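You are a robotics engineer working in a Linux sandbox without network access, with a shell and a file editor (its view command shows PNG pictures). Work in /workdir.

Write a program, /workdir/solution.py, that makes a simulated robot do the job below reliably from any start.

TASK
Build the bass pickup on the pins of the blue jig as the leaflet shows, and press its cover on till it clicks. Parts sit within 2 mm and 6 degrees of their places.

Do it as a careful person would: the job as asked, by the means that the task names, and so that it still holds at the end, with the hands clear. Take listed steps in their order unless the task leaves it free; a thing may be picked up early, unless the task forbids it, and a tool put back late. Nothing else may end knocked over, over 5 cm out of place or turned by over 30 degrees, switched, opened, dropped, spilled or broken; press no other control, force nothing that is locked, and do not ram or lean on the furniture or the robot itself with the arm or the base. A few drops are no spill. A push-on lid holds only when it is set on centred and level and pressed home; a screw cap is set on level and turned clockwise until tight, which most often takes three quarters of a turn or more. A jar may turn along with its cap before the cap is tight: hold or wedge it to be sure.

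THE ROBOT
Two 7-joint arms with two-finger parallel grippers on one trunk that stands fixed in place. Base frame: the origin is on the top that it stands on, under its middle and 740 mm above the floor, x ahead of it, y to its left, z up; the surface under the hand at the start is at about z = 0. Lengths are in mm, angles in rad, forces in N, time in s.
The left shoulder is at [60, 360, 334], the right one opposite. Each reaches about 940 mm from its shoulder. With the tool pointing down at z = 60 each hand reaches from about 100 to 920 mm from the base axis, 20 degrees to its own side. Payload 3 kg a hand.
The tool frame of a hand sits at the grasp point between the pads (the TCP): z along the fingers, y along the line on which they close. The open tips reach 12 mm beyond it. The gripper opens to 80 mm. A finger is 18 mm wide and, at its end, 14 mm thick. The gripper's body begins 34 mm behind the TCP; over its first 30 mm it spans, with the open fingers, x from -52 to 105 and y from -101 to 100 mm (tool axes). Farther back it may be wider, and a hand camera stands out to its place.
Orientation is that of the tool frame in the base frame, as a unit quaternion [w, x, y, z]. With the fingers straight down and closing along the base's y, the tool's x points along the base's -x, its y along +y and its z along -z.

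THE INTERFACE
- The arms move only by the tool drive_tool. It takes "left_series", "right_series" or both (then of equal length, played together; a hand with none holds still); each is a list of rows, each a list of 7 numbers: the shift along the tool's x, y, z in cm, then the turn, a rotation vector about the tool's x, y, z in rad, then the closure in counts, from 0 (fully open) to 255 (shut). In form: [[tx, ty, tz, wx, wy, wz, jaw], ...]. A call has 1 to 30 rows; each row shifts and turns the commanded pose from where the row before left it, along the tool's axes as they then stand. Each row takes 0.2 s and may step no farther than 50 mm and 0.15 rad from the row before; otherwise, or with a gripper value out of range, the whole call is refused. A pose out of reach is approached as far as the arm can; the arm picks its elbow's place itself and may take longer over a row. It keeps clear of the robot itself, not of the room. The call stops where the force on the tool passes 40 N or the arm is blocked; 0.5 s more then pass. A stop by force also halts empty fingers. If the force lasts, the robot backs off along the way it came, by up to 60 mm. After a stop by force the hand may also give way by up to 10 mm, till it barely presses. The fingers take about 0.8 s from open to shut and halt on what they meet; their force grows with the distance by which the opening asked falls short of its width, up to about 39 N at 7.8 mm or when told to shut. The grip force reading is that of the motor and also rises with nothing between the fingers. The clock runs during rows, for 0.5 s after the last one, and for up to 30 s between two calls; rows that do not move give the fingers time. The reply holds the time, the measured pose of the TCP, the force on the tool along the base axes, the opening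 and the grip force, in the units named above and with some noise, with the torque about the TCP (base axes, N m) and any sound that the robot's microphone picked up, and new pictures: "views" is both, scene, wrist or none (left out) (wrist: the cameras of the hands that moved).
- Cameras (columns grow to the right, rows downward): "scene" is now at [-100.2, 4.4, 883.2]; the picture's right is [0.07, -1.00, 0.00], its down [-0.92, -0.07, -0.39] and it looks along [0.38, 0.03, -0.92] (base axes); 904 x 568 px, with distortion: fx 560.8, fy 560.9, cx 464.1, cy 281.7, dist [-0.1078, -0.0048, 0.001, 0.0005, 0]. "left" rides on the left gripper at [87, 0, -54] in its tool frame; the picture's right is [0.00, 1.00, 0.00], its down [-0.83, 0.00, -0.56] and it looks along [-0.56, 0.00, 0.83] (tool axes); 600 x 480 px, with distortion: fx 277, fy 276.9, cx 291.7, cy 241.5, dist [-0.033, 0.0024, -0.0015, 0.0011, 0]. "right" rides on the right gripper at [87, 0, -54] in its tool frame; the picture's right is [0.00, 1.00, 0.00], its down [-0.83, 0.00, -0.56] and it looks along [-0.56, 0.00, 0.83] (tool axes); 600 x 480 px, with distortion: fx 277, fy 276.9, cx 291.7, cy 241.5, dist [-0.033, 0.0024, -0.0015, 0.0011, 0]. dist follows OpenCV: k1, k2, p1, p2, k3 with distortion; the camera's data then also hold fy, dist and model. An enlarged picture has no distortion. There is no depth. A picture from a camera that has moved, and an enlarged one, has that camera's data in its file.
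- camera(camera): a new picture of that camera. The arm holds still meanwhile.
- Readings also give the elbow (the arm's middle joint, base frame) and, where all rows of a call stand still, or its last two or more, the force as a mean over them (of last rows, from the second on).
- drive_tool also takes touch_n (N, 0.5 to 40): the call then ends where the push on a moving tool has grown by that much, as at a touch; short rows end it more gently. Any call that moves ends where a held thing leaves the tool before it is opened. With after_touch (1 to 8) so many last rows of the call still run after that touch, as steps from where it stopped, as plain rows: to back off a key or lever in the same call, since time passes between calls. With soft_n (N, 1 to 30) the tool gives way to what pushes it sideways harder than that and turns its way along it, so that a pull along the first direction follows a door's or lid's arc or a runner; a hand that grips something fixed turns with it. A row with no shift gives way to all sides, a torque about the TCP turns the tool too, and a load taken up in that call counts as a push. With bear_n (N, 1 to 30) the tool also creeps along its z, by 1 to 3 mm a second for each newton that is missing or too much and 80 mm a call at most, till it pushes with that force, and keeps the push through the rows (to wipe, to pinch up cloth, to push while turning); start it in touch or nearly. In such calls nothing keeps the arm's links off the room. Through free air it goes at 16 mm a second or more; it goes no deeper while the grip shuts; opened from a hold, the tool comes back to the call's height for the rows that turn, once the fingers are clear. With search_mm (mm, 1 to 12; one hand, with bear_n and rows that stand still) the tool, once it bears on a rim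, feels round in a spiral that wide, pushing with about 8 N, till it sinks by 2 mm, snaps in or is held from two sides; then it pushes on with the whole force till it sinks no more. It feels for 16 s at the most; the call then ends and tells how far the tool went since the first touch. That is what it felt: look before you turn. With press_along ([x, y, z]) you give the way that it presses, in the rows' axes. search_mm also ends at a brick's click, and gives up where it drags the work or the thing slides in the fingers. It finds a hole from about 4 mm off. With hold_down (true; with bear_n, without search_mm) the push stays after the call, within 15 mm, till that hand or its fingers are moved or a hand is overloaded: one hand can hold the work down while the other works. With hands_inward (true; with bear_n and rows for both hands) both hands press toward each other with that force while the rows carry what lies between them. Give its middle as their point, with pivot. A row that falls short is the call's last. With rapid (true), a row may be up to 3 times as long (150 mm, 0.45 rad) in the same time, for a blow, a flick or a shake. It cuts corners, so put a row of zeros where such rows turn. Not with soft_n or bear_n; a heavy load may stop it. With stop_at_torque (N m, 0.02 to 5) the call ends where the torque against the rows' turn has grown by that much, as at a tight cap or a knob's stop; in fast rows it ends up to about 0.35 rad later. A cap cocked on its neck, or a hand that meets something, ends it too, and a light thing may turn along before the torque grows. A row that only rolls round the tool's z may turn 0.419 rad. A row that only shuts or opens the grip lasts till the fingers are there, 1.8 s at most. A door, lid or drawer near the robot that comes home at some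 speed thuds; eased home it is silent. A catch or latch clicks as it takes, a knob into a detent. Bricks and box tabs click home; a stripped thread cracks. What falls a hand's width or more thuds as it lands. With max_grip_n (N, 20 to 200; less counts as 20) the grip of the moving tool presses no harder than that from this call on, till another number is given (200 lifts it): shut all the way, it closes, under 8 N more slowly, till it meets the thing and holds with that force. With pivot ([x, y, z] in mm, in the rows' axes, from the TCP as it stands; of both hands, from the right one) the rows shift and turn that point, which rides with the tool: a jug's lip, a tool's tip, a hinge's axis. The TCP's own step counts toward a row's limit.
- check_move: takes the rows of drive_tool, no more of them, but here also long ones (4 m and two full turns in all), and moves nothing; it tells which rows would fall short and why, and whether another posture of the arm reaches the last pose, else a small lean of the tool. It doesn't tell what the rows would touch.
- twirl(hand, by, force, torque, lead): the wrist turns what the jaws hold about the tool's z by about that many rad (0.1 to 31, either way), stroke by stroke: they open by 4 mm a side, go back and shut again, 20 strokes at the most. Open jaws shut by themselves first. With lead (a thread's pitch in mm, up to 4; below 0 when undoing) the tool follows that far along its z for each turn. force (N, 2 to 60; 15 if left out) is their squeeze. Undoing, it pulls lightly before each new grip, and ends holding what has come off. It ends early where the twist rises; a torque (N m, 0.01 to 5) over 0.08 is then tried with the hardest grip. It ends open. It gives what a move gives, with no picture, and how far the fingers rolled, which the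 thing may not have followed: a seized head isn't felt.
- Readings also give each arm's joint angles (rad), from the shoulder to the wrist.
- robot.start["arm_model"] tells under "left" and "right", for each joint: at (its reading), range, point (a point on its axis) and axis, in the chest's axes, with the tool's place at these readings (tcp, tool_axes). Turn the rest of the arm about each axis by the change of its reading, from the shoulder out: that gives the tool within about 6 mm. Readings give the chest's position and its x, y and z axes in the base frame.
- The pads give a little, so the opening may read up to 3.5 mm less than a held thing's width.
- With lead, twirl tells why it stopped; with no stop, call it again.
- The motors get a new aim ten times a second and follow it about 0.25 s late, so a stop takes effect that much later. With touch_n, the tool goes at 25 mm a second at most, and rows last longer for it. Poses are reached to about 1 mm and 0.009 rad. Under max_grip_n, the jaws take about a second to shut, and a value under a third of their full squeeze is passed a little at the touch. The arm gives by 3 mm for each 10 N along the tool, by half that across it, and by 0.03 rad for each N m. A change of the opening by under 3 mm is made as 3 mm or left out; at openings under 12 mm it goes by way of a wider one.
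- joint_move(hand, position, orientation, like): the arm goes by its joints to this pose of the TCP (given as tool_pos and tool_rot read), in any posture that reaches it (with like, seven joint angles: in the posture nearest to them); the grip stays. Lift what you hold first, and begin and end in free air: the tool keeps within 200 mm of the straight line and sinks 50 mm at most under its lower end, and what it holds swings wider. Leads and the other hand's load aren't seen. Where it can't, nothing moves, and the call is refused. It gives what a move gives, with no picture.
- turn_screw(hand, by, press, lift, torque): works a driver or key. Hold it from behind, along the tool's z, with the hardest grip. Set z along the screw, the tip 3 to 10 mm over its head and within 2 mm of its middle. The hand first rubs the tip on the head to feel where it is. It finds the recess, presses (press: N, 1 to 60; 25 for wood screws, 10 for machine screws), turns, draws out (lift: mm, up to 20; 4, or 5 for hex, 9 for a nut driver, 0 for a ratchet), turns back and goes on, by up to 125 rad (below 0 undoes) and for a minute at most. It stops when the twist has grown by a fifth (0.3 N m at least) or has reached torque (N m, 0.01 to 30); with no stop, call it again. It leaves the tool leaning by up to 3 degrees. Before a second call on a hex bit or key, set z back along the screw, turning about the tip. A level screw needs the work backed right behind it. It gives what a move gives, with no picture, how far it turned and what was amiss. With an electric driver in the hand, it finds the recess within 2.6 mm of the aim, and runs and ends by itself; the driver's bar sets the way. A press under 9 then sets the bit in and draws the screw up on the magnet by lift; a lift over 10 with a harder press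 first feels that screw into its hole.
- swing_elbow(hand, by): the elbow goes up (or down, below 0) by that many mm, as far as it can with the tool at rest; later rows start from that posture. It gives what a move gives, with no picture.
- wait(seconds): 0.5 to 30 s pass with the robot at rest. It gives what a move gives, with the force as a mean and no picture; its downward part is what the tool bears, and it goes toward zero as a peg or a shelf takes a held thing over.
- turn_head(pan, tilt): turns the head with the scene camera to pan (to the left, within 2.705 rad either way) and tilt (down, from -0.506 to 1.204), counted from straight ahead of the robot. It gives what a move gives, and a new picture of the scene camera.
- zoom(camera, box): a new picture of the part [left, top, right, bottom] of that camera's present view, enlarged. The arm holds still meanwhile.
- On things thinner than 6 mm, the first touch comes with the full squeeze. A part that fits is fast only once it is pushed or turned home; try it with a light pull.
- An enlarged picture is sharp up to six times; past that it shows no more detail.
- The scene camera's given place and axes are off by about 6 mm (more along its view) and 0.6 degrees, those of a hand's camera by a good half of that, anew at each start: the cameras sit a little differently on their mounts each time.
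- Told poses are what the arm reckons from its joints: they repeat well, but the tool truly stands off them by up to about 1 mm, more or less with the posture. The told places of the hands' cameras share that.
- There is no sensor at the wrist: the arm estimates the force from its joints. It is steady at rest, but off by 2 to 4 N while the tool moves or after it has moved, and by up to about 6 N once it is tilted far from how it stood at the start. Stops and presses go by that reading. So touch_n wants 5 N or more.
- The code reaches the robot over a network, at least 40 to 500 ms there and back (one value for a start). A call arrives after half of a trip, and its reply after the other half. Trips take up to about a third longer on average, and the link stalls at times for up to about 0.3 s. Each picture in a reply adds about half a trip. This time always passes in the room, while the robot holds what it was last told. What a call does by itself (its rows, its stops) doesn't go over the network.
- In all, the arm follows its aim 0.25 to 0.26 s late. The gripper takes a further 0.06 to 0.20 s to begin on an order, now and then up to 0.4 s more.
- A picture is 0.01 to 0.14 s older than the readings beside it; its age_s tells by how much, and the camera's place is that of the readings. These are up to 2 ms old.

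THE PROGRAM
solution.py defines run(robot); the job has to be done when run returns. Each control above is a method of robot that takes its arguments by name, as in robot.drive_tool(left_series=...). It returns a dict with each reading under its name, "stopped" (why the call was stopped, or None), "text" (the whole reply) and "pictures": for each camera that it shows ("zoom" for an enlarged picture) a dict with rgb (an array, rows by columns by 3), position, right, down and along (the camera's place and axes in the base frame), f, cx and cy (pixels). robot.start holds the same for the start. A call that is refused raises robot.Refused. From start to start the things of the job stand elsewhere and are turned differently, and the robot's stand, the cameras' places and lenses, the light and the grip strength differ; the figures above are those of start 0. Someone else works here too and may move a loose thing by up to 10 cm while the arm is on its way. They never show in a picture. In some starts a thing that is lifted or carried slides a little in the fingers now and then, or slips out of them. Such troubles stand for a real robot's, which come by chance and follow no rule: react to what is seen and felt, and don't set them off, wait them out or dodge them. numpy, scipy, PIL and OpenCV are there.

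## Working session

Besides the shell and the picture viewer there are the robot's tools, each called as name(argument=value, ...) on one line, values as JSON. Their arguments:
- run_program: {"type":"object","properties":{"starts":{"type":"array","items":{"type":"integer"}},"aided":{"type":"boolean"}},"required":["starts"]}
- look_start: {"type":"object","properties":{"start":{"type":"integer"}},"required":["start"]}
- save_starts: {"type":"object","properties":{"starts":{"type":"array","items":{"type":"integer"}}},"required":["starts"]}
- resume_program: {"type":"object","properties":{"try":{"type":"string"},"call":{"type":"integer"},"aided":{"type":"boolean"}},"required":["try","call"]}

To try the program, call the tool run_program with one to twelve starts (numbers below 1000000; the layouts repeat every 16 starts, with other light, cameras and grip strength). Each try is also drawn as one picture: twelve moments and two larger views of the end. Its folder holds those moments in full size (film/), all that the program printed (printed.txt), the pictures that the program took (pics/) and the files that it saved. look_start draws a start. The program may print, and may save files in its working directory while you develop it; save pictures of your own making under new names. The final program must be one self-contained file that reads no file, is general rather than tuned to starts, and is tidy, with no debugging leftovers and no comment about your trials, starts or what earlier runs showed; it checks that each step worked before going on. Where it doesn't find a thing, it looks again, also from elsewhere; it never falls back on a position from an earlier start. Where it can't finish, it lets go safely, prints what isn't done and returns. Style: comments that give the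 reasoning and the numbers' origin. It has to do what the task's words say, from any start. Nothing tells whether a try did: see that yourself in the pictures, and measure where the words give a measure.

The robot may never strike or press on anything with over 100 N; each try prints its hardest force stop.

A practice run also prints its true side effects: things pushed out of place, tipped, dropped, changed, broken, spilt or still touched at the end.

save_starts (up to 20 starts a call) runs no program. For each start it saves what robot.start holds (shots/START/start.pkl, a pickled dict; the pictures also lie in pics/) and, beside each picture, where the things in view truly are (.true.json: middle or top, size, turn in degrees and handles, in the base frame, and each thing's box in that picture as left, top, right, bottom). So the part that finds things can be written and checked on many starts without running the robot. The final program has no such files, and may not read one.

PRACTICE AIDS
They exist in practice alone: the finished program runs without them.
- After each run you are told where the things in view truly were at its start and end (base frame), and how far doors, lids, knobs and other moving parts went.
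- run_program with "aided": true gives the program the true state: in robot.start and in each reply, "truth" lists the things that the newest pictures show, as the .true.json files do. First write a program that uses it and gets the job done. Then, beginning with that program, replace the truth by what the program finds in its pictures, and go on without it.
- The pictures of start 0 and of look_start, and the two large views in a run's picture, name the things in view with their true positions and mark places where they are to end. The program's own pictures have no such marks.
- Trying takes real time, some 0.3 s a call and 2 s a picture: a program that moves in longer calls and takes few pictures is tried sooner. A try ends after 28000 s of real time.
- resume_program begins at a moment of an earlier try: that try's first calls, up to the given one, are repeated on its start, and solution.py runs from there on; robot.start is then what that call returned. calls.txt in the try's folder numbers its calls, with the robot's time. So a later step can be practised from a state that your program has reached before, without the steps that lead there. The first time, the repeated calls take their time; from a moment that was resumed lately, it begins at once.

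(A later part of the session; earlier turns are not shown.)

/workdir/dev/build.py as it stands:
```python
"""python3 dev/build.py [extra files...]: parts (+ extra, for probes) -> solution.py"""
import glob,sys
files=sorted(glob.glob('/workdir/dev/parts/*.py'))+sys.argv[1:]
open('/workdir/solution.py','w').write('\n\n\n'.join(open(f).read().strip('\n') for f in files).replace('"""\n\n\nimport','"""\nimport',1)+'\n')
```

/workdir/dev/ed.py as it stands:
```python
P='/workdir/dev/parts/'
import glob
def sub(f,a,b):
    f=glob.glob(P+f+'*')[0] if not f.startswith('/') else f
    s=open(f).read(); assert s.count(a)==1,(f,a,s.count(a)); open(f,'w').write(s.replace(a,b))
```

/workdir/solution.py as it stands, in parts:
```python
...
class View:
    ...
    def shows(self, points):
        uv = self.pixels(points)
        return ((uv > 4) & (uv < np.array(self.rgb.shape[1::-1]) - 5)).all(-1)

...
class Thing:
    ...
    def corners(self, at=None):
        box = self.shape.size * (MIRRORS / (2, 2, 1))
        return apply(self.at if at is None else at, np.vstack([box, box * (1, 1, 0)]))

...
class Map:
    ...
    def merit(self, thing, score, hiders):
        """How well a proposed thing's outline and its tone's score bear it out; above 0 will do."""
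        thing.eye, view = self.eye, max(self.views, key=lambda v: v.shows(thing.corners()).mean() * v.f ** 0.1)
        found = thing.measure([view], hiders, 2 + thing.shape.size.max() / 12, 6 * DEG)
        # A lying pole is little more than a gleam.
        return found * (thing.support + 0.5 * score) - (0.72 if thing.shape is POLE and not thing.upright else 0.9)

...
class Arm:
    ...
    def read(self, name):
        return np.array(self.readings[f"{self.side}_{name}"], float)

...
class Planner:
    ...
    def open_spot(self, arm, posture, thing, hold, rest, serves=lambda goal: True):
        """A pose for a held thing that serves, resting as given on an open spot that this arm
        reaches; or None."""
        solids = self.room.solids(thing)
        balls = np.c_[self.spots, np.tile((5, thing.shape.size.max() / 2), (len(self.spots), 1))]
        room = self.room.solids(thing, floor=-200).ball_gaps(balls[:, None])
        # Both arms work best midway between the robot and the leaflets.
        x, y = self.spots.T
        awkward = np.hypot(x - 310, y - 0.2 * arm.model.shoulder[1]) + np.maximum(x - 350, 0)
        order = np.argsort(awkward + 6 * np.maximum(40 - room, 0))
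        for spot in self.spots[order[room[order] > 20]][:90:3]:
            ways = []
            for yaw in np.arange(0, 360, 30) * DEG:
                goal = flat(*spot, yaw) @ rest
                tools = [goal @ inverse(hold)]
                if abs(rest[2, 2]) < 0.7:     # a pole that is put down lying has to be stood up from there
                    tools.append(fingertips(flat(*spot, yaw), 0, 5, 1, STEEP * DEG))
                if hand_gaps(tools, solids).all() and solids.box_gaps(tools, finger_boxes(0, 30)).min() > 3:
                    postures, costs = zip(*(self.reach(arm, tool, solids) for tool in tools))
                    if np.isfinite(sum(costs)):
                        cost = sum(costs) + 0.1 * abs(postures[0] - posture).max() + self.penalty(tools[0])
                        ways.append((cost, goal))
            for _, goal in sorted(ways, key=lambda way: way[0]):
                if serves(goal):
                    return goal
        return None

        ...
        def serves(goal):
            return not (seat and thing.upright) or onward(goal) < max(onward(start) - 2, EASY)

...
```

```bash
cd /workdir; cat dev/parts/30* dev/parts/40*
```

```text
# ---------------------------------------------------------------- measuring in pictures
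def told_camera(picture):
    """The camera's pose as the robot tells it: x to the picture's right, y down, z ahead."""
    axes = np.transpose([picture["right"], picture["down"], picture["along"]])
    return pose(picture["position"], Rotation.from_matrix(axes).as_rotvec())


class View:
    """An enlarged picture (which has no distortion) and the camera that took it. fingers are the
    (pose, boxes) of what rides in front of that camera."""

    def __init__(self, picture, camera, fingers=()):
        self.pose, self.eye, self.fingers = camera, camera[:3, 3], fingers
        self.f, self.centre = picture["f"], np.array([picture["cx"], picture["cy"]])
        self.rgb, self.maps = picture["rgb"], {}
        # The root evens out the grain, so that dark and bright edges count alike. A step in hue
        # counts double: unlike one in brightness, it cannot come from shading.
        image = cv2.GaussianBlur(12 * np.sqrt(self.rgb.astype(np.float32) + 8), (0, 0), 0.8)
        self.image = 2 * image - image.mean(2, keepdims=True)

    def edge_maps(self, shrink):
        """How clear an edge each pixel of the shrunk picture is on, for each of eight directions."""
        if shrink not in self.maps:
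            small = cv2.resize(self.image, None, fx=shrink, fy=shrink, interpolation=cv2.INTER_AREA)
            dx, dy = (cv2.Sobel(small, -1, *order) / 8 for order in ((1, 0), (0, 1)))
            across = np.array([np.linalg.norm(dx * np.cos(a) + dy * np.sin(a), axis=2)
                               for a in (np.arange(8) * np.pi / 8).astype(np.float32)])
            across = np.maximum(across - np.roll(across, 4, 0), 0)
            self.maps[shrink] = np.array([cv2.GaussianBlur(m / (m + 5), (0, 0), 0.8) for m in across])
        return self.maps[shrink]

    def pixels(self, points):
        local = (points - self.eye) @ self.pose[:3, :3]
        return (local[..., :2] / np.maximum(local[..., 2:], 1) * self.f + self.centre).astype(np.float32)

    def shows(self, points):
        uv = self.pixels(points)
        return ((uv > 4) & (uv < np.array(self.rgb.shape[1::-1]) - 5)).all(-1)

    def scale(self, point):
        """Pixels to the mm there."""
        return self.f / max((point - self.eye) @ self.pose[:3, 2], 20)

    def sample(self, image, points):
        return cv2.remap(image, self.pixels(points), None, cv2.INTER_LINEAR, borderMode=cv2.BORDER_REPLICATE)

    def edges(self, shape, at, hiders):
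        """The points of a shape's outline that this picture shows, and their directions, in the
        shape's axes. hiders are the (pose, boxes) of whatever else may be in the way."""
        points, along = shape.outline(apply(inverse(at), self.eye))
        world = apply(at, points)
        seen = self.shows(world)
        for place, boxes in (*hiders, *self.fingers):
            seen &= ~hidden(apply(inverse(place), world), apply(inverse(place), self.eye), boxes, 0.2)
        return points[seen], along[seen]


def sweep(shape, guess, view, hiders, radius, turn):
    """The best of all poses on a 1 mm grid within radius (in plan) and turn of a guess, by how
    much edge of the right direction lies under the shape's outline."""
    shrink = min(1.0, 2 ** (np.round(2 * np.log2(2.5 / view.scale(guess[:3, 3]))) / 2))
    maps = view.edge_maps(shrink)
    steps = np.arange(-np.ceil(radius), radius + 0.5)
    grid = np.array([(x, y, 0) for x in steps for y in steps if np.hypot(x, y) <= radius + 0.5])
    count = int(turn * shape.size.max() / 2)
    best = (-1, guess)
    for yaw in np.linspace(-turn, turn, 2 * count + 1) if count else [0]:
        at = shifted(guess, *-guess[:3, 3])
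        at = shifted(flat(0, 0, yaw) @ at, *guess[:3, 3])
        points, along = view.edges(shape, at, hiders)
        if len(points) < 8:
            continue
        run = view.pixels(apply(at, points + along)) - view.pixels(apply(at, points))
        kind = np.round(np.arctan2(run[:, 0], -run[:, 1]) * 8 / np.pi).astype(int) % 8
        uv = ((view.pixels(apply(at, points) + grid[:, None]) + 0.5) * shrink).astype(int)
        uv = np.clip(uv, 0, np.array(maps.shape[:0:-1]) - 1)
        # Where the outline leaves a direction open, the guess stands.
        score = maps[kind, uv[..., 1], uv[..., 0]] @ shares(along) - 0.02 * np.linalg.norm(grid, axis=1) / radius
        if score.max() > best[0]:
            best = (score.max(), shifted(at, *grid[score.argmax()]))
    return best[1]


def shares(along):
    """Weights that add up to 1 and keep a bar's long edges from outvoting its ends."""
    weight = 1 / np.sqrt(((along @ along.T) ** 2).sum(1))
    return weight / weight.sum()


def fit(shape, guess, doubt, views, hiders=(), reach=1.5):
    """Pull a shape's outline onto the nearest edges in the views, from up to reach mm away.

    doubt says how far the guess may be off: mm along and degrees about the shape's axes.
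    Returns the pose and its support, the share of the outline that lies on an edge."""
    trust = 1 / (np.array(doubt) * (1, 1, 1, DEG, DEG, DEG)) ** 2
    at, support = guess, 0.0
    for span in np.r_[reach, np.geomspace(reach, 0.25, 6), 0.25]:
        normal, pull = np.diag(trust), -trust * between(guess, at)
        hits, directions = [], []
        for view in views:
            points, along = view.edges(shape, at, hiders)
            if not len(points):
                continue
            pixel = 1 / view.scale(apply(at, points.mean(0)))
            width = span + 0.5 * pixel
            across = unit(np.cross(along, points - apply(inverse(at), view.eye)))
            offset, weight = nearest_edge(view, at, points, along, across, width, pixel)
            hits.append(weight * (abs(offset) < 0.2 + pixel))
            directions.append(along)
            # 0.15 mm a point allows for shading, which shifts whole edges alike.
            weight = weight / (1 + (2 * offset / width) ** 2) / np.hypot(0.15, 0.4 * pixel) ** 2
            slope = np.c_[across, np.cross(points, across)]
            normal = normal + slope.T @ (slope * weight[:, None])
            pull = pull + slope.T @ (weight * offset)
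        if sum(map(len, hits)) < 8:
            return guess, 0.0
        at = moved(at, np.linalg.solve(normal, pull))
        support = np.concatenate(hits) @ shares(np.vstack(directions))
    return at, support


def best_fit(shape, guesses, *details):
    return max((fit(shape, guess, *details) for guess in guesses), key=lambda result: result[1])


def nearest_edge(view, at, points, along, across, width, pixel):
    """For each point, how far across its edge the picture's best step in colour lies (mm), and
    how clear that step is (0 to 1). Strong steps and near ones are preferred."""
    count = int(5 * width / pixel) + 5
    offsets = np.arange(-count, count + 1) * pixel / 2
    line = points[:, None] + across[:, None] * offsets[:, None]
    colour = np.mean([view.sample(view.image, apply(at, line + k * along[:, None]))
                      for k in np.linspace(-0.5, 0.5, 4)], axis=0)
    step = np.linalg.norm(colour[:, 4:] - colour[:, :-4], axis=2) / 2
    before, here, after, offsets = step[:, :-2], step[:, 1:-1], step[:, 2:], offsets[3:-3]
    score = ((here >= before) & (here > after)) * here / (here + 8) * np.exp(-0.5 * (offsets / width) ** 2)
    best = np.arange(len(points)), score.argmax(1)
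    a, b, c = before[best], here[best], after[best]
    offset = offsets[best[1]] + pixel / 4 * np.clip((a - c) / np.minimum(a - 2 * b + c, -1e-6), -1, 1)
    return offset, np.clip((b - 1.5) / 4, 0, 1) * (score[best] > 0.02)
# ---------------------------------------------------------------- the arms' geometry
# Link lengths are those of robot.start["arm_model"] with every joint at zero; the left arm is
# the mirror image of the right one.
UPPER_ARM, FOREARM, WRIST = np.array([82.5, 0, 316]), np.array([-82.5, 0, 384]), np.array([-88., 0, 207])
SHOULDERS = {"left": np.array([60., 360, 334]), "right": np.array([60., -360, 334])}


def beads(*runs):
    """Spheres [x, y, z, radius], strung along runs of (from, to, radius, count)."""
    return np.array([[*p, radius] for a, b, radius, count in runs for p in np.linspace(a, b, count)])


# The links as spheres, each in the axes that follow joint 1, 2 ... 7, sized from pictures of the
# arm. The last set is the gripper about the TCP; its small beads stand for the corners that
# reach x = -52 and, at the camera, x = 105, both 44 mm behind the TCP.
LINKS = [beads(((0, -72, 0), (0, 0, -110), 57, 3)),
         beads(((0, 72, 0), (0, 0, 130), 57, 3), ((0, 0, 0), (0, 0, 0), 57, 1)),
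         beads(((0, 0, 200), (82, 55, 316), 57, 3)),
         beads(((0, -55, 0), (-82, 0, 110), 57, 3), ((0, 0, 0), (0, 0, 0), 57, 1)),
         beads(((0, 0, -225), (0, 0, -185), 56, 2), ((0, 45, -140), (0, 82, 0), 47, 4)),
         beads(((0, 0, 0), (-45, 0, 0), 52, 2), ((-88, 0, -40), (-88, 0, 65), 46, 3)),
         beads(((0, -76, -62), (0, 76, -62), 28, 7), ((0, -72, -94), (0, 72, -94), 32, 6),
               ((-39, -12, -57), (-39, 12, -57), 16, 2), ((86, 0, -62), (86, 0, -62), 24, 1),
               ((55, 0, -80), (55, 0, -125), 28, 2))]
OPEN_TIPS = beads(((0, -58, 6), (0, 58, 6), 5, 2))
# What never moves: the head's mast with its foot and bracket, and the arms' bases.
MAST = beads(((0, 0, 22), (0, 0, 22), 57, 1), ((0, 0, 65), (0, 0, 65), 45, 1),
             ((58, -14, 97), (-90, -14, 97), 21, 7), ((58, 14, 97), (-90, 14, 97), 21, 7),
             ((0, 0, 130), (-60, 0, 900), 30, 22))
BASES = np.vstack([beads(((x, y, 10), (x, y, 80), 72, 3), ((x, y, 120), (x, y, 230), 63, 4),
                         ((x - 40, y - 50, 15), (x - 40, y + 50, 15), 48, 2),
                         ((x - 50, y, 60), (x - 90, y, 50), 72, 2)) for x, y, _ in SHOULDERS.values()])
COLUMNS = np.array([(0, 0)] + [shoulder[:2] for shoulder in SHOULDERS.values()])
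# check_move shows that the robot keeps 15 mm more off the bases, and 13 mm less off the slim mast,
# than off its other links. It then stops an arm somewhere between these gaps to the spheres.
KEEP_OFF = np.vstack([MAST - (0, 0, 0, 13), BASES + (0, 0, 0, 15)])
LEAST_GAP, SURE_GAP = 12.0, 30.0


def squeeze(gap):
    """The cost of coming so close to the robot itself."""
    return np.interp(gap, (LEAST_GAP, 20, 28, 45), (5, 2.5, 0.8, 0))


def off_column(at):
    """Where a pose lies in plan from the nearest of the mast and the bases."""
    return min(at[:2, 3] - COLUMNS, key=np.linalg.norm)


def gaps(a, b):
    """Least gap between the spheres of each set in a (sets, n, 4) and those of b."""
    b = np.broadcast_to(b, (len(a),) + b.shape[-2:])
    square = ((a[..., :3] ** 2).sum(-1)[:, :, None] + (b[..., :3] ** 2).sum(-1)[:, None]
              - 2 * a[..., :3] @ b[..., :3].transpose(0, 2, 1))
    return (np.sqrt(np.maximum(square, 0)) - a[..., 3, None] - b[:, None, :, 3]).min((1, 2))


class Kinematics:
    """Where one arm's links are for given joint angles, and the reverse."""

    def __init__(self, side, start):
        self.shoulder = SHOULDERS[side]
        mirror = -1 if side == "left" else 1
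        self.signs = np.array([mirror, 1] * 3 + [mirror])
        self.limits = np.array(start["arm_model"][side]["range"]).T
        self.links = [link * (1, mirror, 1, 1) for link in LINKS]

    def frames(self, joints):
        """Origin and axes after each joint, for a stack of postures."""
        angles = np.atleast_2d(joints) * self.signs
        axes = list(itertools.accumulate((spin(2 - i % 2, angles[:, i]) for i in range(7)), np.matmul))
        shoulder = np.tile(self.shoulder, (len(angles), 1))
        elbow = shoulder + axes[2] @ UPPER_ARM
        wrist = elbow + axes[3] @ FOREARM
        return [shoulder] * 3 + [elbow, wrist, wrist, wrist + axes[5] @ WRIST], axes

    def tool(self, joints):
        origins, axes = self.frames(joints)
        out = pose(origins[6][0])
        out[:3, :3] = axes[6][0]
        return out

    def spheres(self, joints, *on_hand):
        """For each link, its spheres in the base frame: (postures, n, 4)."""
        out, links = [], self.links[:6] + [np.vstack([self.links[6], *on_hand])]
        for origin, axes, link in zip(*self.frames(joints), links):
            centres = origin[:, None] + link[:, :3] @ axes.transpose(0, 2, 1)
            out.append(np.dstack([centres, np.tile(link[:, 3], (len(origin), 1))]))
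        return out

    def postures(self, tool, rolls=None):
        """All postures that reach a pose. Once the last joint is chosen, the rest follows in
        closed form, two ways at the wrist and two at the shoulder."""
        if rolls is None:
            outward = tool[:3, :3].T @ (tool[:3, 3] - self.shoulder - WRIST[2] * tool[:3, 2])
            normal = np.cross(outward, tool[2, :3])       # the roll that keeps the elbow upright
            rolls = np.arctan2(normal[0], normal[1]) + np.arange(0, 360, 5) * DEG
        else:
            rolls = rolls * self.signs[6]
        sixth = tool[:3, :3] @ spin(2, -rolls)
        back = self.shoulder - (tool[:3, 3] - sixth @ WRIST)
        a, b = np.linalg.norm(UPPER_ARM), np.linalg.norm(FOREARM)
        bend = ((back ** 2).sum(1) - a * a - b * b) / (2 * a * b)
        straight = np.arctan2(UPPER_ARM[0], UPPER_ARM[2]) - np.arctan2(FOREARM[0], FOREARM[2])
        q4 = straight + np.arccos(np.clip(bend, -1, 1))
        u = -(spin(1, -q4) @ UPPER_ARM + FOREARM)
        v = np.einsum("nji,nj->ni", sixth, back)
        sine = -v[:, 1] / u[:, 0]
        good = (abs(bend) < 1) & (abs(sine) < 1)
        rolls, sixth, q4, u, v, sine = (x[good] for x in (rolls, sixth, q4, u, v, sine))
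        found = []
        for q5 in (np.arcsin(sine), np.pi - np.arcsin(sine)):
            q6 = np.arctan2(u[:, 0] * np.cos(q5), u[:, 2]) - np.arctan2(v[:, 0], v[:, 2])
            third = sixth @ spin(1, -q6) @ spin(2, -q5) @ spin(1, -q4)
            for s in SIDES:
                found.append(np.c_[np.arctan2(s * third[:, 1, 2], s * third[:, 0, 2]),
                                   s * np.arccos(np.clip(third[:, 2, 2], -1, 1)),
                                   np.arctan2(s * third[:, 2, 1], -s * third[:, 2, 0]), q4, q5, q6, rolls])
        middle = self.limits.mean(0)
        joints = middle + wrap(np.vstack(found) * self.signs - middle)
        return joints[self.slack(joints) > 0.03]

    def slack(self, joints):
        """How far the nearest joint is from its end."""
        return np.minimum(joints - self.limits[0], self.limits[1] - joints).min(-1)

    def clearance(self, joints, other):
        """Least gap to the robot itself; other holds the spheres of the other arm."""
        links = self.spheres(joints, OPEN_TIPS)
        return np.minimum.reduce([gaps(np.hstack(links[2:]), np.vstack([KEEP_OFF, other])),
                                  gaps(np.hstack(links[4:]), np.hstack(links[:2])),
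                                  gaps(links[6], np.hstack(links[2:4] + [links[4][:, :4]]))])
```

```bash
cd /workdir; python3 - <<'E'
exec(open('/workdir/dev/ed.py').read())
sub('55',"""        thing.eye, view = self.eye, max(self.views, key=lambda v: v.shows(thing.corners()).mean() * v.f ** 0.1)
""","""        thing.eye = self.eye
        view = max(self.views, key=lambda v: v.shows(thing.corners()).mean() * v.f ** 0.1)
""")
sub('70',"""        \"\"\"A pose for a held thing that serves, resting as given on an open spot that this arm
        reaches; or None.\"\"\"
""","""        \"\"\"A pose for a held thing, resting as given on an open spot that this arm reaches, and one
        that serves() accepts; or None.\"\"\"
""")
E
python3 dev/build.py; python3 -c "import ast; ast.parse(open('solution.py').read())"; cp solution.py dev/final_v3.py; rm -rf /tmp/parts_v3; cp -r dev/parts /tmp/parts_v3; tail -15 solution.py
```

```text
        for arm in self.arms:
            arm.travel(PARKED)


def run(robot):
    job = Job(robot)
    try:
        job.build()
        print("the pickup is built and its cover has clicked")
    except Unfinished as step:
        print(f"not done: {step}, and the steps after it")
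    try:
        job.insist("clearing the hands", lambda: job.clear_hands() or True)
    except Unfinished as step:
        print(f"not done: {step}")
```

run_program(starts=[220,221,222,223,224,225,226,227,228,229,230,231], aided=false)

```text
start 220: the program ran to its end; ended at 1120 s after 627 calls; force stops 1, the hardest at 40 N; side effects: none; picture: runs/058_start220/film.png
truly, at the start (base frame, mm): brass baseplate middle [221.0, -189.0, 7.0], turned 3.0 degrees; ceramic bar magnet middle [402.0, -206.0, 4.0], turned 84.0 degrees; maple spacer middle [347.0, -447.0, 4.0], turned -72.0 degrees; wound coil middle [318.0, -79.0, 7.0], turned -75.0 degrees; maple spacer middle [416.0, -462.0, 4.0], turned -101.0 degrees; wound coil middle [255.0, -278.0, 7.0], turned 43.0 degrees; steel pole piece middle [455.0, -326.0, 12.0], turned 6.0 degrees; steel pole piece middle [386.0, -394.0, 12.0], turned 114.0 degrees; steel pole piece middle [426.0, -169.0, 5.0], turned -96.0 degrees; steel pole piece middle [334.0, -515.0, 12.0], turned -111.0 degrees; cream pickup cover middle [423.0, -69.0, 12.0], turned 132.0 degrees; ukulele neck leaflet middle [627.0, 148.0, 133.0], turned -90.0 degrees; bass pickup leaflet middle [633.0, -360.0, 133.0], turned -89.0 degrees; pole block middle [252.0, -492.0, 7.0], turned -90.0 degrees
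truly, at the end (base frame, mm): brass baseplate middle [340.0, -308.0, 27.0], turned 90.0 degrees; wound coil middle [328.0, -307.0, 37.0], turned -90.0 degrees; wound coil middle [352.0, -308.0, 37.0], turned 90.0 degrees; steel pole piece middle [327.0, -317.0, 37.0], turned 103.0 degrees; steel pole piece middle [352.0, -337.0, 37.0], turned -16.0 degrees; steel pole piece middle [327.0, -298.0, 37.0], turned -124.0 degrees; steel pole piece middle [328.0, -336.0, 37.0], turned -170.0 degrees; steel pole piece middle [328.0, -279.0, 37.0], turned 176.0 degrees; steel pole piece middle [352.0, -299.0, 37.0], turned -116.0 degrees; steel pole piece middle [353.0, -280.0, 37.0], turned -101.0 degrees; steel pole piece middle [352.0, -318.0, 37.0], turned -168.0 degrees; cream pickup cover middle [340.0, -308.0, 34.0], turned -90.0 degrees; bass pickup leaflet middle [633.0, -360.0, 133.0], turned -89.0 degrees; wax tin middle [490.0, 443.0, 20.0], turned -90.0 degrees; lemon oil middle [575.0, 438.0, 38.0], turned -90.0 degrees; ukulele neck leaflet middle [627.0, 148.0, 133.0], turned -90.0 degrees
the baseplate is fitted
the spacer is fitted
the spacer is fitted
the magnet is fitted
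the coil is fitted
the coil is fitted
the pole is fitted
the pole is fitted
the pole is fitted
the pole is fitted
the pole is fitted
the pole is fitted
the pole is fitted
the pole is fitted
lifting the hand: the hand is caught
the cover is fitted
the pickup is built and its cover has clicked

start 221: the program ran to its end; ended at 700 s after 499 calls; force stops 0; side effects: none; picture: runs/058_start221/film.png
truly, at the start (base frame, mm): brass baseplate middle [342.0, 125.0, 7.0], turned 0.0 degrees; ceramic bar magnet middle [55.0, -94.0, 4.0], turned -76.0 degrees; maple spacer middle [359.0, -296.0, 4.0], turned -79.0 degrees; wound coil middle [416.0, -12.0, 7.0], turned -112.0 degrees; maple spacer middle [320.0, -304.0, 4.0], turned -98.0 degrees; wound coil middle [415.0, -149.0, 7.0], turned -44.0 degrees; steel pole piece middle [40.0, -114.0, 5.0], turned 105.0 degrees; steel pole piece middle [206.0, -139.0, 12.0], turned 5.0 degrees; steel pole piece middle [194.0, -66.0, 12.0], turned -159.0 degrees; steel pole piece middle [239.0, -173.0, 12.0], turned 0.0 degrees; steel pole piece middle [294.0, -339.0, 5.0], turned 86.0 degrees; steel pole piece middle [348.0, -129.0, 12.0], turned -96.0 degrees; steel pole piece middle [254.0, -275.0, 12.0], turned -113.0 degrees; cream pickup cover middle [176.0, 82.0, 12.0], turned -165.0 degrees; bass pickup leaflet middle [584.0, -110.0, 133.0], turned -92.0 degrees; ukulele neck leaflet middle [577.0, 348.0, 133.0], turned -90.0 degrees
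truly, at the end (base frame, mm): brass baseplate middle [290.0, -108.0, 27.0], turned 90.0 degrees; wound coil middle [278.0, -107.0, 37.0], turned -90.0 degrees; wound coil middle [303.0, -107.0, 37.0], turned 90.0 degrees; steel pole piece middle [278.0, -97.0, 37.0], turned -16.0 degrees; steel pole piece middle [278.0, -78.0, 37.0], turned -70.0 degrees; steel pole piece middle [303.0, -98.0, 37.0], turned -63.0 degrees; steel pole piece middle [303.0, -79.0, 37.0], turned 178.0 degrees; steel pole piece middle [303.0, -117.0, 37.0], turned -90.0 degrees; steel pole piece middle [278.0, -116.0, 37.0], turned -45.0 degrees; steel pole piece middle [302.0, -136.0, 37.0], turned 174.0 degrees; steel pole piece middle [278.0, -135.0, 37.0], turned -20.0 degrees; cream pickup cover middle [290.0, -107.0, 34.0], turned -90.0 degrees; ukulele neck leaflet middle [577.0, 348.0, 133.0], turned -90.0 degrees; bass pickup leaflet middle [584.0, -110.0, 133.0], turned -92.0 degrees
the baseplate is fitted
the spacer is fitted
the spacer is fitted
the magnet is fitted
the coil is fitted
the coil is fitted
the pole is fitted
the pole is fitted
the pole is fitted
the pole is fitted
the pole is fitted
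the pole is fitted
fitting the pole: the pole is not where it was seen
the pole is fitted
the pole is fitted
the cover is fitted
the pickup is built and its cover has clicked

start 222: the program ran to its end; ended at 526 s after 402 calls; force stops 0; side effects: none; picture: runs/058_start222/film.png
truly, at the start (base frame, mm): brass baseplate middle [215.0, 154.0, 7.0], turned 29.0 degrees; ceramic bar magnet middle [130.0, -179.0, 4.0], turned -67.0 degrees; maple spacer middle [367.0, -225.0, 4.0], turned -103.0 degrees; wound coil middle [337.0, 187.0, 7.0], turned -109.0 degrees; maple spacer middle [438.0, -194.0, 4.0], turned -107.0 degrees; wound coil middle [228.0, -10.0, 7.0], turned 74.0 degrees; steel pole piece middle [86.0, -112.0, 12.0], turned -3.0 degrees; steel pole piece middle [499.0, -83.0, 12.0], turned 36.0 degrees; steel pole piece middle [410.0, -57.0, 12.0], turned 105.0 degrees; steel pole piece middle [416.0, -288.0, 12.0], turned 134.0 degrees; steel pole piece middle [469.0, -83.0, 12.0], turned -140.0 degrees; steel pole piece middle [486.0, -182.0, 12.0], turned 109.0 degrees; steel pole piece middle [186.0, -193.0, 12.0], turned -81.0 degrees; steel pole piece middle [314.0, -190.0, 12.0], turned 23.0 degrees; cream pickup cover middle [439.0, 204.0, 12.0], turned -116.0 degrees; bass pickup leaflet middle [627.0, -7.0, 133.0], turned -90.0 degrees
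truly, at the end (base frame, mm): brass baseplate middle [340.0, -8.0, 27.0], turned 90.0 degrees; wound coil middle [327.0, -9.0, 37.0], turned -90.0 degrees; wound coil middle [352.0, -7.0, 37.0], turned 90.0 degrees; steel pole piece middle [327.0, 1.0, 37.0], turned 134.0 degrees; steel pole piece middle [352.0, 3.0, 37.0], turned 130.0 degrees; steel pole piece middle [352.0, -36.0, 37.0], turned -165.0 degrees; steel pole piece middle [328.0, 20.0, 37.0], turned 178.0 degrees; steel pole piece middle [352.0, -17.0, 37.0], turned -72.0 degrees; steel pole piece middle [328.0, -18.0, 37.0], turned 43.0 degrees; steel pole piece middle [327.0, -37.0, 37.0], turned -13.0 degrees; steel pole piece middle [352.0, 21.0, 37.0], turned 45.0 degrees; cream pickup cover middle [340.0, -8.0, 34.0], turned -90.0 degrees; ukulele neck leaflet middle [627.0, 448.0, 133.0], turned -90.0 degrees
the baseplate is fitted
the spacer is fitted
the spacer is fitted
the magnet is fitted
the coil is fitted
the coil is fitted
the pole is fitted
the pole is fitted
the pole is fitted
the pole is fitted
the pole is fitted
the pole is fitted
the pole is fitted
the pole is fitted
the cover is fitted
the pickup is built and its cover has clicked

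start 223: the program ran to its end; ended at 663 s after 463 calls; force stops 0; side effects: none; picture: runs/058_start223/film.png
truly, at the start (base frame, mm): brass baseplate middle [221.0, 49.0, 7.0], turned -5.0 degrees; ceramic bar magnet middle [134.0, -96.0, 4.0], turned 127.0 degrees; maple spacer middle [387.0, -182.0, 4.0], turned -83.0 degrees; wound coil middle [334.0, 229.0, 7.0], turned -73.0 degrees; maple spacer middle [473.0, -43.0, 4.0], turned -86.0 degrees; wound coil middle [439.0, 100.0, 7.0], turned -84.0 degrees; steel pole piece middle [399.0, 30.0, 12.0], turned 75.0 degrees; steel pole piece middle [268.0, 144.0, 12.0], turned -13.0 degrees; steel pole piece middle [333.0, -259.0, 12.0], turned 140.0 degrees; steel pole piece middle [131.0, 16.0, 12.0], turned 8.0 degrees; steel pole piece middle [267.0, -298.0, 12.0], turned -154.0 degrees; steel pole piece middle [225.0, -248.0, 12.0], turned 15.0 degrees; steel pole piece middle [350.0, -116.0, 12.0], turned 105.0 degrees; cream pickup cover middle [448.0, 259.0, 12.0], turned -7.0 degrees; ukulele neck leaflet middle [627.0, 498.0, 133.0], turned -90.0 degrees; bass pickup leaflet middle [635.0, 35.0, 133.0], turned -90.0 degrees
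truly, at the end (base frame, mm): brass baseplate middle [340.0, 43.0, 27.0], turned -90.0 degrees; wound coil middle [327.0, 43.0, 37.0], turned -89.0 degrees; wound coil middle [352.0, 44.0, 37.0], turned -90.0 degrees; steel pole piece middle [353.0, 16.0, 37.0], turned 166.0 degrees; steel pole piece middle [352.0, 34.0, 37.0], turned 55.0 degrees; steel pole piece middle [327.0, 14.0, 37.0], turned 118.0 degrees; steel pole piece middle [352.0, 72.0, 37.0], turned -80.0 degrees; steel pole piece middle [327.0, 52.0, 37.0], turned 139.0 degrees; steel pole piece middle [328.0, 33.0, 37.0], turned 44.0 degrees; steel pole piece middle [327.0, 72.0, 37.0], turned -75.0 degrees; steel pole piece middle [352.0, 54.0, 37.0], turned -165.0 degrees; cream pickup cover middle [340.0, 43.0, 34.0], turned 90.0 degrees; ukulele neck leaflet middle [627.0, 498.0, 133.0], turned -90.0 degrees
the baseplate is fitted
fitting the spacer: the spacer is not where it was seen
the spacer is fitted
the spacer is fitted
the magnet is fitted
the coil is fitted
the coil is fitted
the pole is fitted
the pole is fitted
the pole is fitted
the pole is fitted
the pole is fitted
the pole is fitted
the pole is fitted
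fitting the pole: no grip fits the pole
the pole is fitted
the cover is fitted
the pickup is built and its cover has clicked

start 224: the program ran to its end; ended at 702 s after 545 calls; force stops 0; side effects: none; picture: runs/058_start224/film.png
truly, at the start (base frame, mm): brass baseplate middle [264.0, 72.0, 7.0], turned 60.0 degrees; ceramic bar magnet middle [493.0, -178.0, 4.0], turned -86.0 degrees; maple spacer middle [318.0, -162.0, 4.0], turned -101.0 degrees; wound coil middle [197.0, -49.0, 7.0], turned 169.0 degrees; maple spacer middle [438.0, -168.0, 4.0], turned -89.0 degrees; wound coil middle [317.0, 223.0, 7.0], turned -108.0 degrees; steel pole piece middle [236.0, -90.0, 12.0], turned 108.0 degrees; steel pole piece middle [416.0, -55.0, 12.0], turned 31.0 degrees; steel pole piece middle [78.0, -246.0, 12.0], turned -119.0 degrees; steel pole piece middle [432.0, -101.0, 12.0], turned -77.0 degrees; steel pole piece middle [103.0, -172.0, 12.0], turned 13.0 degrees; steel pole piece middle [354.0, -158.0, 12.0], turned -111.0 degrees; steel pole piece middle [294.0, -34.0, 12.0], turned 142.0 degrees; steel pole piece middle [427.0, -274.0, 12.0], turned -46.0 degrees; cream pickup cover middle [430.0, 185.0, 12.0], turned -66.0 degrees; bass pickup leaflet middle [623.0, -24.0, 133.0], turned -88.0 degrees
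truly, at the end (base frame, mm): brass baseplate middle [340.0, -7.0, 27.0], turned 90.0 degrees; ceramic bar magnet middle [340.0, -8.0, 26.0], turned -90.0 degrees; wound coil middle [353.0, -7.0, 37.0], turned 90.0 degrees; maple spacer middle [319.0, -7.0, 26.0], turned -90.0 degrees; wound coil middle [328.0, -8.0, 37.0], turned -90.0 degrees; steel pole piece middle [353.0, 22.0, 37.0], turned 110.0 degrees; steel pole piece middle [353.0, -16.0, 37.0], turned -40.0 degrees; steel pole piece middle [329.0, 21.0, 37.0], turned -147.0 degrees; steel pole piece middle [353.0, 3.0, 37.0], turned -139.0 degrees; steel pole piece middle [328.0, -17.0, 37.0], turned 135.0 degrees; steel pole piece middle [329.0, -37.0, 37.0], turned -42.0 degrees; steel pole piece middle [353.0, -35.0, 37.0], turned -130.0 degrees; steel pole piece middle [328.0, 1.0, 37.0], turned -73.0 degrees; cream pickup cover middle [340.0, -7.0, 34.0], turned -90.0 degrees; ukulele neck leaflet middle [627.0, 448.0, 133.0], turned -90.0 degrees
the baseplate is fitted
the spacer is fitted
the spacer is fitted
fitting the magnet: the magnet slipped out of the fingers
the magnet is fitted
the coil is fitted
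the coil is fitted
the pole is fitted
the pole is fitted
the pole is fitted
the pole is fitted
the pole is fitted
fitting the pole: the pole slipped out of the fingers
the pole is fitted
the pole is fitted
the pole is fitted
the cover is fitted
the pickup is built and its cover has clicked

start 225: the program ran to its end; ended at 636 s after 440 calls; force stops 0; side effects: none; picture: runs/058_start225/film.png
truly, at the start (base frame, mm): brass baseplate middle [223.0, 66.0, 7.0], turned -1.0 degrees; ceramic bar magnet middle [445.0, 38.0, 4.0], turned -166.0 degrees; maple spacer middle [510.0, -105.0, 4.0], turned -88.0 degrees; wound coil middle [143.0, -90.0, 7.0], turned 159.0 degrees; maple spacer middle [397.0, -213.0, 4.0], turned -80.0 degrees; wound coil middle [328.0, 192.0, 7.0], turned -107.0 degrees; steel pole piece middle [330.0, -245.0, 12.0], turned 11.0 degrees; steel pole piece middle [297.0, -336.0, 12.0], turned -115.0 degrees; steel pole piece middle [342.0, -160.0, 12.0], turned -123.0 degrees; steel pole piece middle [500.0, -282.0, 12.0], turned 53.0 degrees; steel pole piece middle [214.0, -51.0, 12.0], turned 23.0 degrees; steel pole piece middle [227.0, -90.0, 12.0], turned -49.0 degrees; steel pole piece middle [407.0, -65.0, 12.0], turned -150.0 degrees; steel pole piece middle [227.0, -302.0, 12.0], turned -37.0 degrees; cream pickup cover middle [462.0, 162.0, 12.0], turned -84.0 degrees; bass pickup leaflet middle [633.0, -38.0, 133.0], turned -89.0 degrees
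truly, at the end (base frame, mm): brass baseplate middle [340.0, -8.0, 27.0], turned -90.0 degrees; ceramic bar magnet middle [340.0, -8.0, 26.0], turned -90.0 degrees; maple spacer middle [361.0, -8.0, 26.0], turned -90.0 degrees; wound coil middle [328.0, -8.0, 37.0], turned -90.0 degrees; wound coil middle [352.0, -8.0, 37.0], turned 91.0 degrees; steel pole piece middle [328.0, -38.0, 37.0], turned 78.0 degrees; steel pole piece middle [328.0, 20.0, 37.0], turned -46.0 degrees; steel pole piece middle [352.0, 20.0, 37.0], turned -55.0 degrees; steel pole piece middle [328.0, 1.0, 37.0], turned -15.0 degrees; steel pole piece middle [353.0, -18.0, 37.0], turned -20.0 degrees; steel pole piece middle [352.0, 1.0, 37.0], turned -116.0 degrees; steel pole piece middle [353.0, -37.0, 37.0], turned 140.0 degrees; steel pole piece middle [328.0, -18.0, 37.0], turned 14.0 degrees; cream pickup cover middle [340.0, -8.0, 34.0], turned -90.0 degrees; ukulele neck leaflet middle [627.0, 448.0, 133.0], turned -90.0 degrees
the baseplate is fitted
the spacer is fitted
fitting the spacer: the fingers closed to 0.0 mm, which is not the spacer
the spacer is fitted
the magnet is fitted
the coil is fitted
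the coil is fitted
the pole is fitted
the pole is fitted
the pole is fitted
the pole is fitted
the pole is fitted
the pole is fitted
the pole is fitted
the pole is fitted
the cover is fitted
the pickup is built and its cover has clicked

start 226: the program ran to its end; ended at 615 s after 437 calls; force stops 0; side effects: none; picture: runs/058_start226/film.png
truly, at the start (base frame, mm): brass baseplate middle [146.0, -77.0, 7.0], turned 10.0 degrees; ceramic bar magnet middle [360.0, 67.0, 4.0], turned 49.0 degrees; maple spacer middle [285.0, -265.0, 4.0], turned -107.0 degrees; wound coil middle [240.0, 155.0, 7.0], turned 82.0 degrees; maple spacer middle [346.0, -268.0, 4.0], turned -92.0 degrees; wound coil middle [357.0, -149.0, 7.0], turned -11.0 degrees; steel pole piece middle [221.0, 53.0, 12.0], turned 110.0 degrees; steel pole piece middle [353.0, -69.0, 12.0], turned 177.0 degrees; steel pole piece middle [109.0, -176.0, 12.0], turned -151.0 degrees; steel pole piece middle [219.0, -144.0, 12.0], turned -16.0 degrees; steel pole piece middle [420.0, -31.0, 12.0], turned -65.0 degrees; steel pole piece middle [384.0, -27.0, 12.0], turned 145.0 degrees; steel pole piece middle [400.0, -305.0, 12.0], turned -56.0 degrees; cream pickup cover middle [158.0, 166.0, 12.0], turned -110.0 degrees; ukulele neck leaflet middle [577.0, 398.0, 133.0], turned -90.0 degrees; bass pickup leaflet middle [547.0, -80.0, 133.0], turned -90.0 degrees
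truly, at the end (base frame, mm): brass baseplate middle [290.0, -58.0, 27.0], turned 90.0 degrees; wound coil middle [278.0, -58.0, 37.0], turned 90.0 degrees; wound coil middle [303.0, -58.0, 37.0], turned -90.0 degrees; steel pole piece middle [278.0, -86.0, 37.0], turned 177.0 degrees; steel pole piece middle [303.0, -87.0, 37.0], turned 109.0 degrees; steel pole piece middle [279.0, -49.0, 37.0], turned -106.0 degrees; steel pole piece middle [303.0, -30.0, 37.0], turned -80.0 degrees; steel pole piece middle [278.0, -67.0, 37.0], turned 148.0 degrees; steel pole piece middle [303.0, -49.0, 37.0], turned -161.0 degrees; steel pole piece middle [303.0, -68.0, 37.0], turned 49.0 degrees; steel pole piece middle [278.0, -30.0, 37.0], turned -124.0 degrees; cream pickup cover middle [290.0, -58.0, 34.0], turned -90.0 degrees; ukulele neck leaflet middle [577.0, 398.0, 133.0], turned -90.0 degrees
the baseplate is fitted
the spacer is fitted
the spacer is fitted
the magnet is fitted
the coil is fitted
the coil is fitted
the pole is fitted
the pole is fitted
the pole is fitted
the pole is fitted
the pole is fitted
the pole is fitted
the pole is fitted
the pole is fitted
the cover is fitted
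the pickup is built and its cover has clicked

start 227: the program ran to its end; ended at 704 s after 454 calls; force stops 0; side effects: none; picture: runs/058_start227/film.png
truly, at the start (base frame, mm): brass baseplate middle [170.0, 111.0, 7.0], turned -179.0 degrees; ceramic bar magnet middle [395.0, -127.0, 4.0], turned -154.0 degrees; maple spacer middle [282.0, -224.0, 4.0], turned -125.0 degrees; wound coil middle [286.0, 117.0, 7.0], turned -94.0 degrees; maple spacer middle [379.0, -278.0, 4.0], turned -100.0 degrees; wound coil middle [345.0, 11.0, 7.0], turned -81.0 degrees; steel pole piece middle [126.0, -32.0, 12.0], turned -95.0 degrees; steel pole piece middle [330.0, -293.0, 12.0], turned -167.0 degrees; steel pole piece middle [449.0, -270.0, 12.0], turned -132.0 degrees; steel pole piece middle [373.0, -219.0, 5.0], turned -101.0 degrees; steel pole piece middle [236.0, -95.0, 12.0], turned 93.0 degrees; steel pole piece middle [388.0, -25.0, 12.0], turned 135.0 degrees; steel pole piece middle [212.0, 29.0, 12.0], turned -126.0 degrees; steel pole piece middle [209.0, -61.0, 12.0], turned -123.0 degrees; cream pickup cover middle [394.0, 170.0, 12.0], turned 98.0 degrees; ukulele neck leaflet middle [577.0, 398.0, 133.0], turned -90.0 degrees
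truly, at the end (base frame, mm): brass baseplate middle [290.0, -58.0, 27.0], turned 90.0 degrees; wound coil middle [277.0, -58.0, 37.0], turned -90.0 degrees; wound coil middle [302.0, -57.0, 37.0], turned -90.0 degrees; steel pole piece middle [278.0, -87.0, 37.0], turned -13.0 degrees; steel pole piece middle [277.0, -48.0, 37.0], turned -122.0 degrees; steel pole piece middle [277.0, -29.0, 37.0], turned -43.0 degrees; steel pole piece middle [277.0, -68.0, 37.0], turned -110.0 degrees; steel pole piece middle [302.0, -86.0, 37.0], turned 3.0 degrees; steel pole piece middle [302.0, -67.0, 37.0], turned 45.0 degrees; steel pole piece middle [302.0, -28.0, 37.0], turned -148.0 degrees; steel pole piece middle [302.0, -47.0, 37.0], turned 147.0 degrees; cream pickup cover middle [290.0, -57.0, 34.0], turned 90.0 degrees; ukulele neck leaflet middle [577.0, 398.0, 133.0], turned -90.0 degrees
the baseplate is fitted
the spacer is fitted
the spacer is fitted
the magnet is fitted
the coil is fitted
the coil is fitted
the pole is fitted
the pole is fitted
the pole is fitted
the pole is fitted
the pole is fitted
the pole is fitted
the pole is fitted
the pole is fitted
the cover is fitted
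the pickup is built and its cover has clicked

start 228: the program ran to its end; ended at 694 s after 474 calls; force stops 0; side effects: none; picture: runs/058_start228/film.png
truly, at the start (base frame, mm): brass baseplate middle [268.0, 78.0, 7.0], turned 151.0 degrees; ceramic bar magnet middle [490.0, -251.0, 4.0], turned -88.0 degrees; maple spacer middle [372.0, -252.0, 4.0], turned -61.0 degrees; wound coil middle [461.0, 147.0, 7.0], turned -80.0 degrees; maple spacer middle [430.0, -277.0, 4.0], turned -109.0 degrees; wound coil middle [425.0, -76.0, 7.0], turned 4.0 degrees; steel pole piece middle [127.0, -199.0, 12.0], turned 144.0 degrees; steel pole piece middle [312.0, -275.0, 12.0], turned 159.0 degrees; steel pole piece middle [403.0, -162.0, 12.0], turned -95.0 degrees; steel pole piece middle [64.0, -166.0, 12.0], turned -71.0 degrees; steel pole piece middle [319.0, -305.0, 12.0], turned 46.0 degrees; steel pole piece middle [189.0, -113.0, 12.0], turned 110.0 degrees; steel pole piece middle [409.0, -15.0, 12.0], turned 102.0 degrees; steel pole piece middle [429.0, -197.0, 12.0], turned -124.0 degrees; cream pickup cover middle [257.0, -136.0, 12.0], turned -108.0 degrees; ukulele neck leaflet middle [627.0, 348.0, 133.0], turned -90.0 degrees
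truly, at the end (base frame, mm): brass baseplate middle [340.0, -108.0, 27.0], turned -90.0 degrees; wound coil middle [327.0, -108.0, 37.0], turned -89.0 degrees; wound coil middle [352.0, -108.0, 37.0], turned -89.0 degrees; steel pole piece middle [327.0, -99.0, 37.0], turned -173.0 degrees; steel pole piece middle [328.0, -137.0, 37.0], turned -103.0 degrees; steel pole piece middle [352.0, -136.0, 37.0], turned -163.0 degrees; steel pole piece middle [327.0, -80.0, 37.0], turned -45.0 degrees; steel pole piece middle [327.0, -117.0, 37.0], turned 110.0 degrees; steel pole piece middle [351.0, -79.0, 37.0], turned 41.0 degrees; steel pole piece middle [352.0, -117.0, 37.0], turned 13.0 degrees; steel pole piece middle [351.0, -98.0, 37.0], turned 169.0 degrees; cream pickup cover middle [340.0, -108.0, 34.0], turned -90.0 degrees; ukulele neck leaflet middle [627.0, 348.0, 133.0], turned -90.0 degrees; bass pickup leaflet middle [633.0, -153.0, 133.0], turned -89.0 degrees
the baseplate is fitted
the spacer is fitted
the spacer is fitted
the magnet is fitted
the coil is fitted
fitting the coil: the coil slipped out of the fingers
the coil is fitted
the pole is fitted
the pole is fitted
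the pole is fitted
the pole is fitted
the pole is fitted
the pole is fitted
the pole is fitted
the pole is fitted
the cover is fitted
the pickup is built and its cover has clicked

start 229: the program ran to its end; ended at 708 s after 415 calls; force stops 0; side effects: none; picture: runs/058_start229/film.png
truly, at the start (base frame, mm): brass baseplate middle [287.0, 203.0, 7.0], turned -80.0 degrees; ceramic bar magnet middle [385.0, -306.0, 4.0], turned -134.0 degrees; maple spacer middle [415.0, -144.0, 4.0], turned -88.0 degrees; wound coil middle [395.0, 207.0, 7.0], turned 134.0 degrees; maple spacer middle [457.0, -216.0, 4.0], turned -70.0 degrees; wound coil middle [143.0, -42.0, 7.0], turned 177.0 degrees; steel pole piece middle [258.0, -79.0, 12.0], turned -39.0 degrees; steel pole piece middle [205.0, -325.0, 12.0], turned 107.0 degrees; steel pole piece middle [260.0, -23.0, 12.0], turned -117.0 degrees; steel pole piece middle [155.0, -127.0, 12.0], turned -67.0 degrees; steel pole piece middle [217.0, -7.0, 12.0], turned -31.0 degrees; steel pole piece middle [474.0, -57.0, 12.0], turned 134.0 degrees; steel pole piece middle [359.0, -167.0, 12.0], turned 2.0 degrees; steel pole piece middle [479.0, -85.0, 12.0], turned -35.0 degrees; cream pickup cover middle [442.0, 62.0, 12.0], turned 154.0 degrees; ukulele neck leaflet middle [627.0, 448.0, 133.0], turned -90.0 degrees
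truly, at the end (base frame, mm): brass baseplate middle [340.0, -7.0, 27.0], turned -90.0 degrees; maple spacer middle [361.0, -8.0, 26.0], turned -90.0 degrees; wound coil middle [328.0, -8.0, 37.0], turned 90.0 degrees; wound coil middle [352.0, -7.0, 37.0], turned -90.0 degrees; steel pole piece middle [352.0, -17.0, 37.0], turned -106.0 degrees; steel pole piece middle [327.0, 20.0, 37.0], turned -132.0 degrees; steel pole piece middle [352.0, -36.0, 37.0], turned 170.0 degrees; steel pole piece middle [328.0, 2.0, 37.0], turned -78.0 degrees; steel pole piece middle [352.0, 2.0, 37.0], turned -101.0 degrees; steel pole piece middle [352.0, 21.0, 37.0], turned 48.0 degrees; steel pole piece middle [327.0, -36.0, 37.0], turned 70.0 degrees; steel pole piece middle [327.0, -18.0, 37.0], turned -101.0 degrees; cream pickup cover middle [340.0, -8.0, 34.0], turned -90.0 degrees; ukulele neck leaflet middle [627.0, 448.0, 133.0], turned -90.0 degrees
the baseplate is fitted
the spacer is fitted
the spacer is fitted
the magnet is fitted
the coil is fitted
the coil is fitted
the pole is fitted
the pole is fitted
the pole is fitted
the pole is fitted
the pole is fitted
the pole is fitted
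the pole is fitted
the pole is fitted
the cover is fitted
the pickup is built and its cover has clicked

start 230: the program ran to its end; ended at 1296 s after 802 calls; force stops 0; side effects: none; picture: runs/058_start230/film.png
truly, at the start (base frame, mm): brass baseplate middle [384.0, -269.0, 7.0], turned 97.0 degrees; maple spacer middle [338.0, -562.0, 4.0], turned -81.0 degrees; wound coil middle [246.0, -198.0, 7.0], turned 74.0 degrees; maple spacer middle [405.0, -602.0, 4.0], turned -120.0 degrees; wound coil middle [460.0, -435.0, 7.0], turned -6.0 degrees; steel pole piece middle [217.0, -733.0, 12.0], turned 131.0 degrees; steel pole piece middle [462.0, -392.0, 12.0], turned -20.0 degrees; steel pole piece middle [491.0, -522.0, 12.0], turned -156.0 degrees; steel pole piece middle [216.0, -697.0, 12.0], turned 124.0 degrees; steel pole piece middle [539.0, -664.0, 12.0], turned 141.0 degrees; steel pole piece middle [282.0, -398.0, 12.0], turned -158.0 degrees; steel pole piece middle [239.0, -434.0, 12.0], turned -170.0 degrees; cream pickup cover middle [476.0, -203.0, 12.0], turned -91.0 degrees; ukulele neck leaflet middle [627.0, 48.0, 133.0], turned -90.0 degrees; bass pickup leaflet middle [625.0, -403.0, 133.0], turned -88.0 degrees; pole block middle [252.0, -592.0, 7.0], turned -90.0 degrees
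truly, at the end (base frame, mm): brass baseplate middle [341.0, -408.0, 27.0], turned 90.0 degrees; wound coil middle [328.0, -408.0, 37.0], turned 91.0 degrees; wound coil middle [353.0, -408.0, 37.0], turned -90.0 degrees; steel pole piece middle [329.0, -436.0, 37.0], turned 107.0 degrees; steel pole piece middle [353.0, -437.0, 37.0], turned -88.0 degrees; steel pole piece middle [353.0, -399.0, 37.0], turned 136.0 degrees; steel pole piece middle [353.0, -380.0, 37.0], turned 126.0 degrees; steel pole piece middle [328.0, -379.0, 37.0], turned -50.0 degrees; steel pole piece middle [328.0, -417.0, 37.0], turned 109.0 degrees; steel pole piece middle [328.0, -398.0, 37.0], turned 30.0 degrees; steel pole piece middle [353.0, -418.0, 37.0], turned 100.0 degrees; cream pickup cover middle [341.0, -408.0, 34.0], turned 90.0 degrees; bass pickup leaflet middle [625.0, -403.0, 133.0], turned -88.0 degrees; polish spray middle [575.0, 428.0, 51.0], turned -90.0 degrees; wax tin middle [490.0, 343.0, 20.0], turned -90.0 degrees; lemon oil middle [575.0, 338.0, 38.0], turned -90.0 degrees
the baseplate is fitted
the spacer is fitted
the spacer is fitted
the magnet is fitted
the coil is fitted
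the coil is fitted
fitting the pole: the pole is not where it was seen
fitting the pole: the pole is not where it was seen
the pole is fitted
the pole is fitted
the pole is fitted
fitting the pole: the fingers met something on their way down
the pole is fitted
the pole is fitted
the pole is fitted
the pole is fitted
fitting the pole: no grip fits the pole
the pole is fitted
the cover is fitted
the pickup is built and its cover has clicked

start 231: the program ran to its end; ended at 637 s after 428 calls; force stops 1, the hardest at 40 N; side effects: none; picture: runs/058_start231/film.png
truly, at the start (base frame, mm): brass baseplate middle [226.0, 120.0, 7.0], turned -137.0 degrees; ceramic bar magnet middle [481.0, -236.0, 4.0], turned 98.0 degrees; maple spacer middle [382.0, -170.0, 4.0], turned -61.0 degrees; wound coil middle [175.0, -67.0, 7.0], turned -133.0 degrees; maple spacer middle [488.0, -123.0, 4.0], turned -100.0 degrees; wound coil middle [430.0, 19.0, 7.0], turned 92.0 degrees; steel pole piece middle [315.0, 118.0, 12.0], turned -143.0 degrees; steel pole piece middle [138.0, -141.0, 12.0], turned -144.0 degrees; steel pole piece middle [332.0, -158.0, 12.0], turned -34.0 degrees; steel pole piece middle [254.0, -78.0, 12.0], turned 150.0 degrees; steel pole piece middle [403.0, -71.0, 12.0], turned 140.0 degrees; steel pole piece middle [176.0, -143.0, 12.0], turned 9.0 degrees; steel pole piece middle [265.0, -20.0, 12.0], turned 163.0 degrees; steel pole piece middle [229.0, -314.0, 12.0], turned -13.0 degrees; cream pickup cover middle [371.0, 223.0, 12.0], turned 51.0 degrees; bass pickup leaflet middle [631.0, -12.0, 133.0], turned -90.0 degrees
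truly, at the end (base frame, mm): brass baseplate middle [340.0, -7.0, 27.0], turned -90.0 degrees; wound coil middle [328.0, -8.0, 37.0], turned -90.0 degrees; maple spacer middle [319.0, -8.0, 26.0], turned -90.0 degrees; wound coil middle [353.0, -8.0, 37.0], turned 91.0 degrees; steel pole piece middle [352.0, 20.0, 37.0], turned -139.0 degrees; steel pole piece middle [328.0, 1.0, 37.0], turned -134.0 degrees; steel pole piece middle [328.0, -36.0, 37.0], turned -35.0 degrees; steel pole piece middle [352.0, 2.0, 37.0], turned 80.0 degrees; steel pole piece middle [353.0, -36.0, 37.0], turned -153.0 degrees; steel pole piece middle [328.0, -17.0, 37.0], turned -40.0 degrees; steel pole piece middle [352.0, -17.0, 37.0], turned 96.0 degrees; steel pole piece middle [328.0, 20.0, 37.0], turned 54.0 degrees; cream pickup cover middle [340.0, -7.0, 34.0], turned 91.0 degrees; ukulele neck leaflet middle [627.0, 448.0, 133.0], turned -90.0 degrees
the baseplate is fitted
the spacer is fitted
the spacer is fitted
the magnet is fitted
the coil is fitted
the coil is fitted
the pole is fitted
the pole is fitted
the pole is fitted
the pole is fitted
the pole is fitted
the pole is fitted
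the pole is fitted
the pole is fitted
the cover is fitted
the pickup is built and its cover has clicked
```

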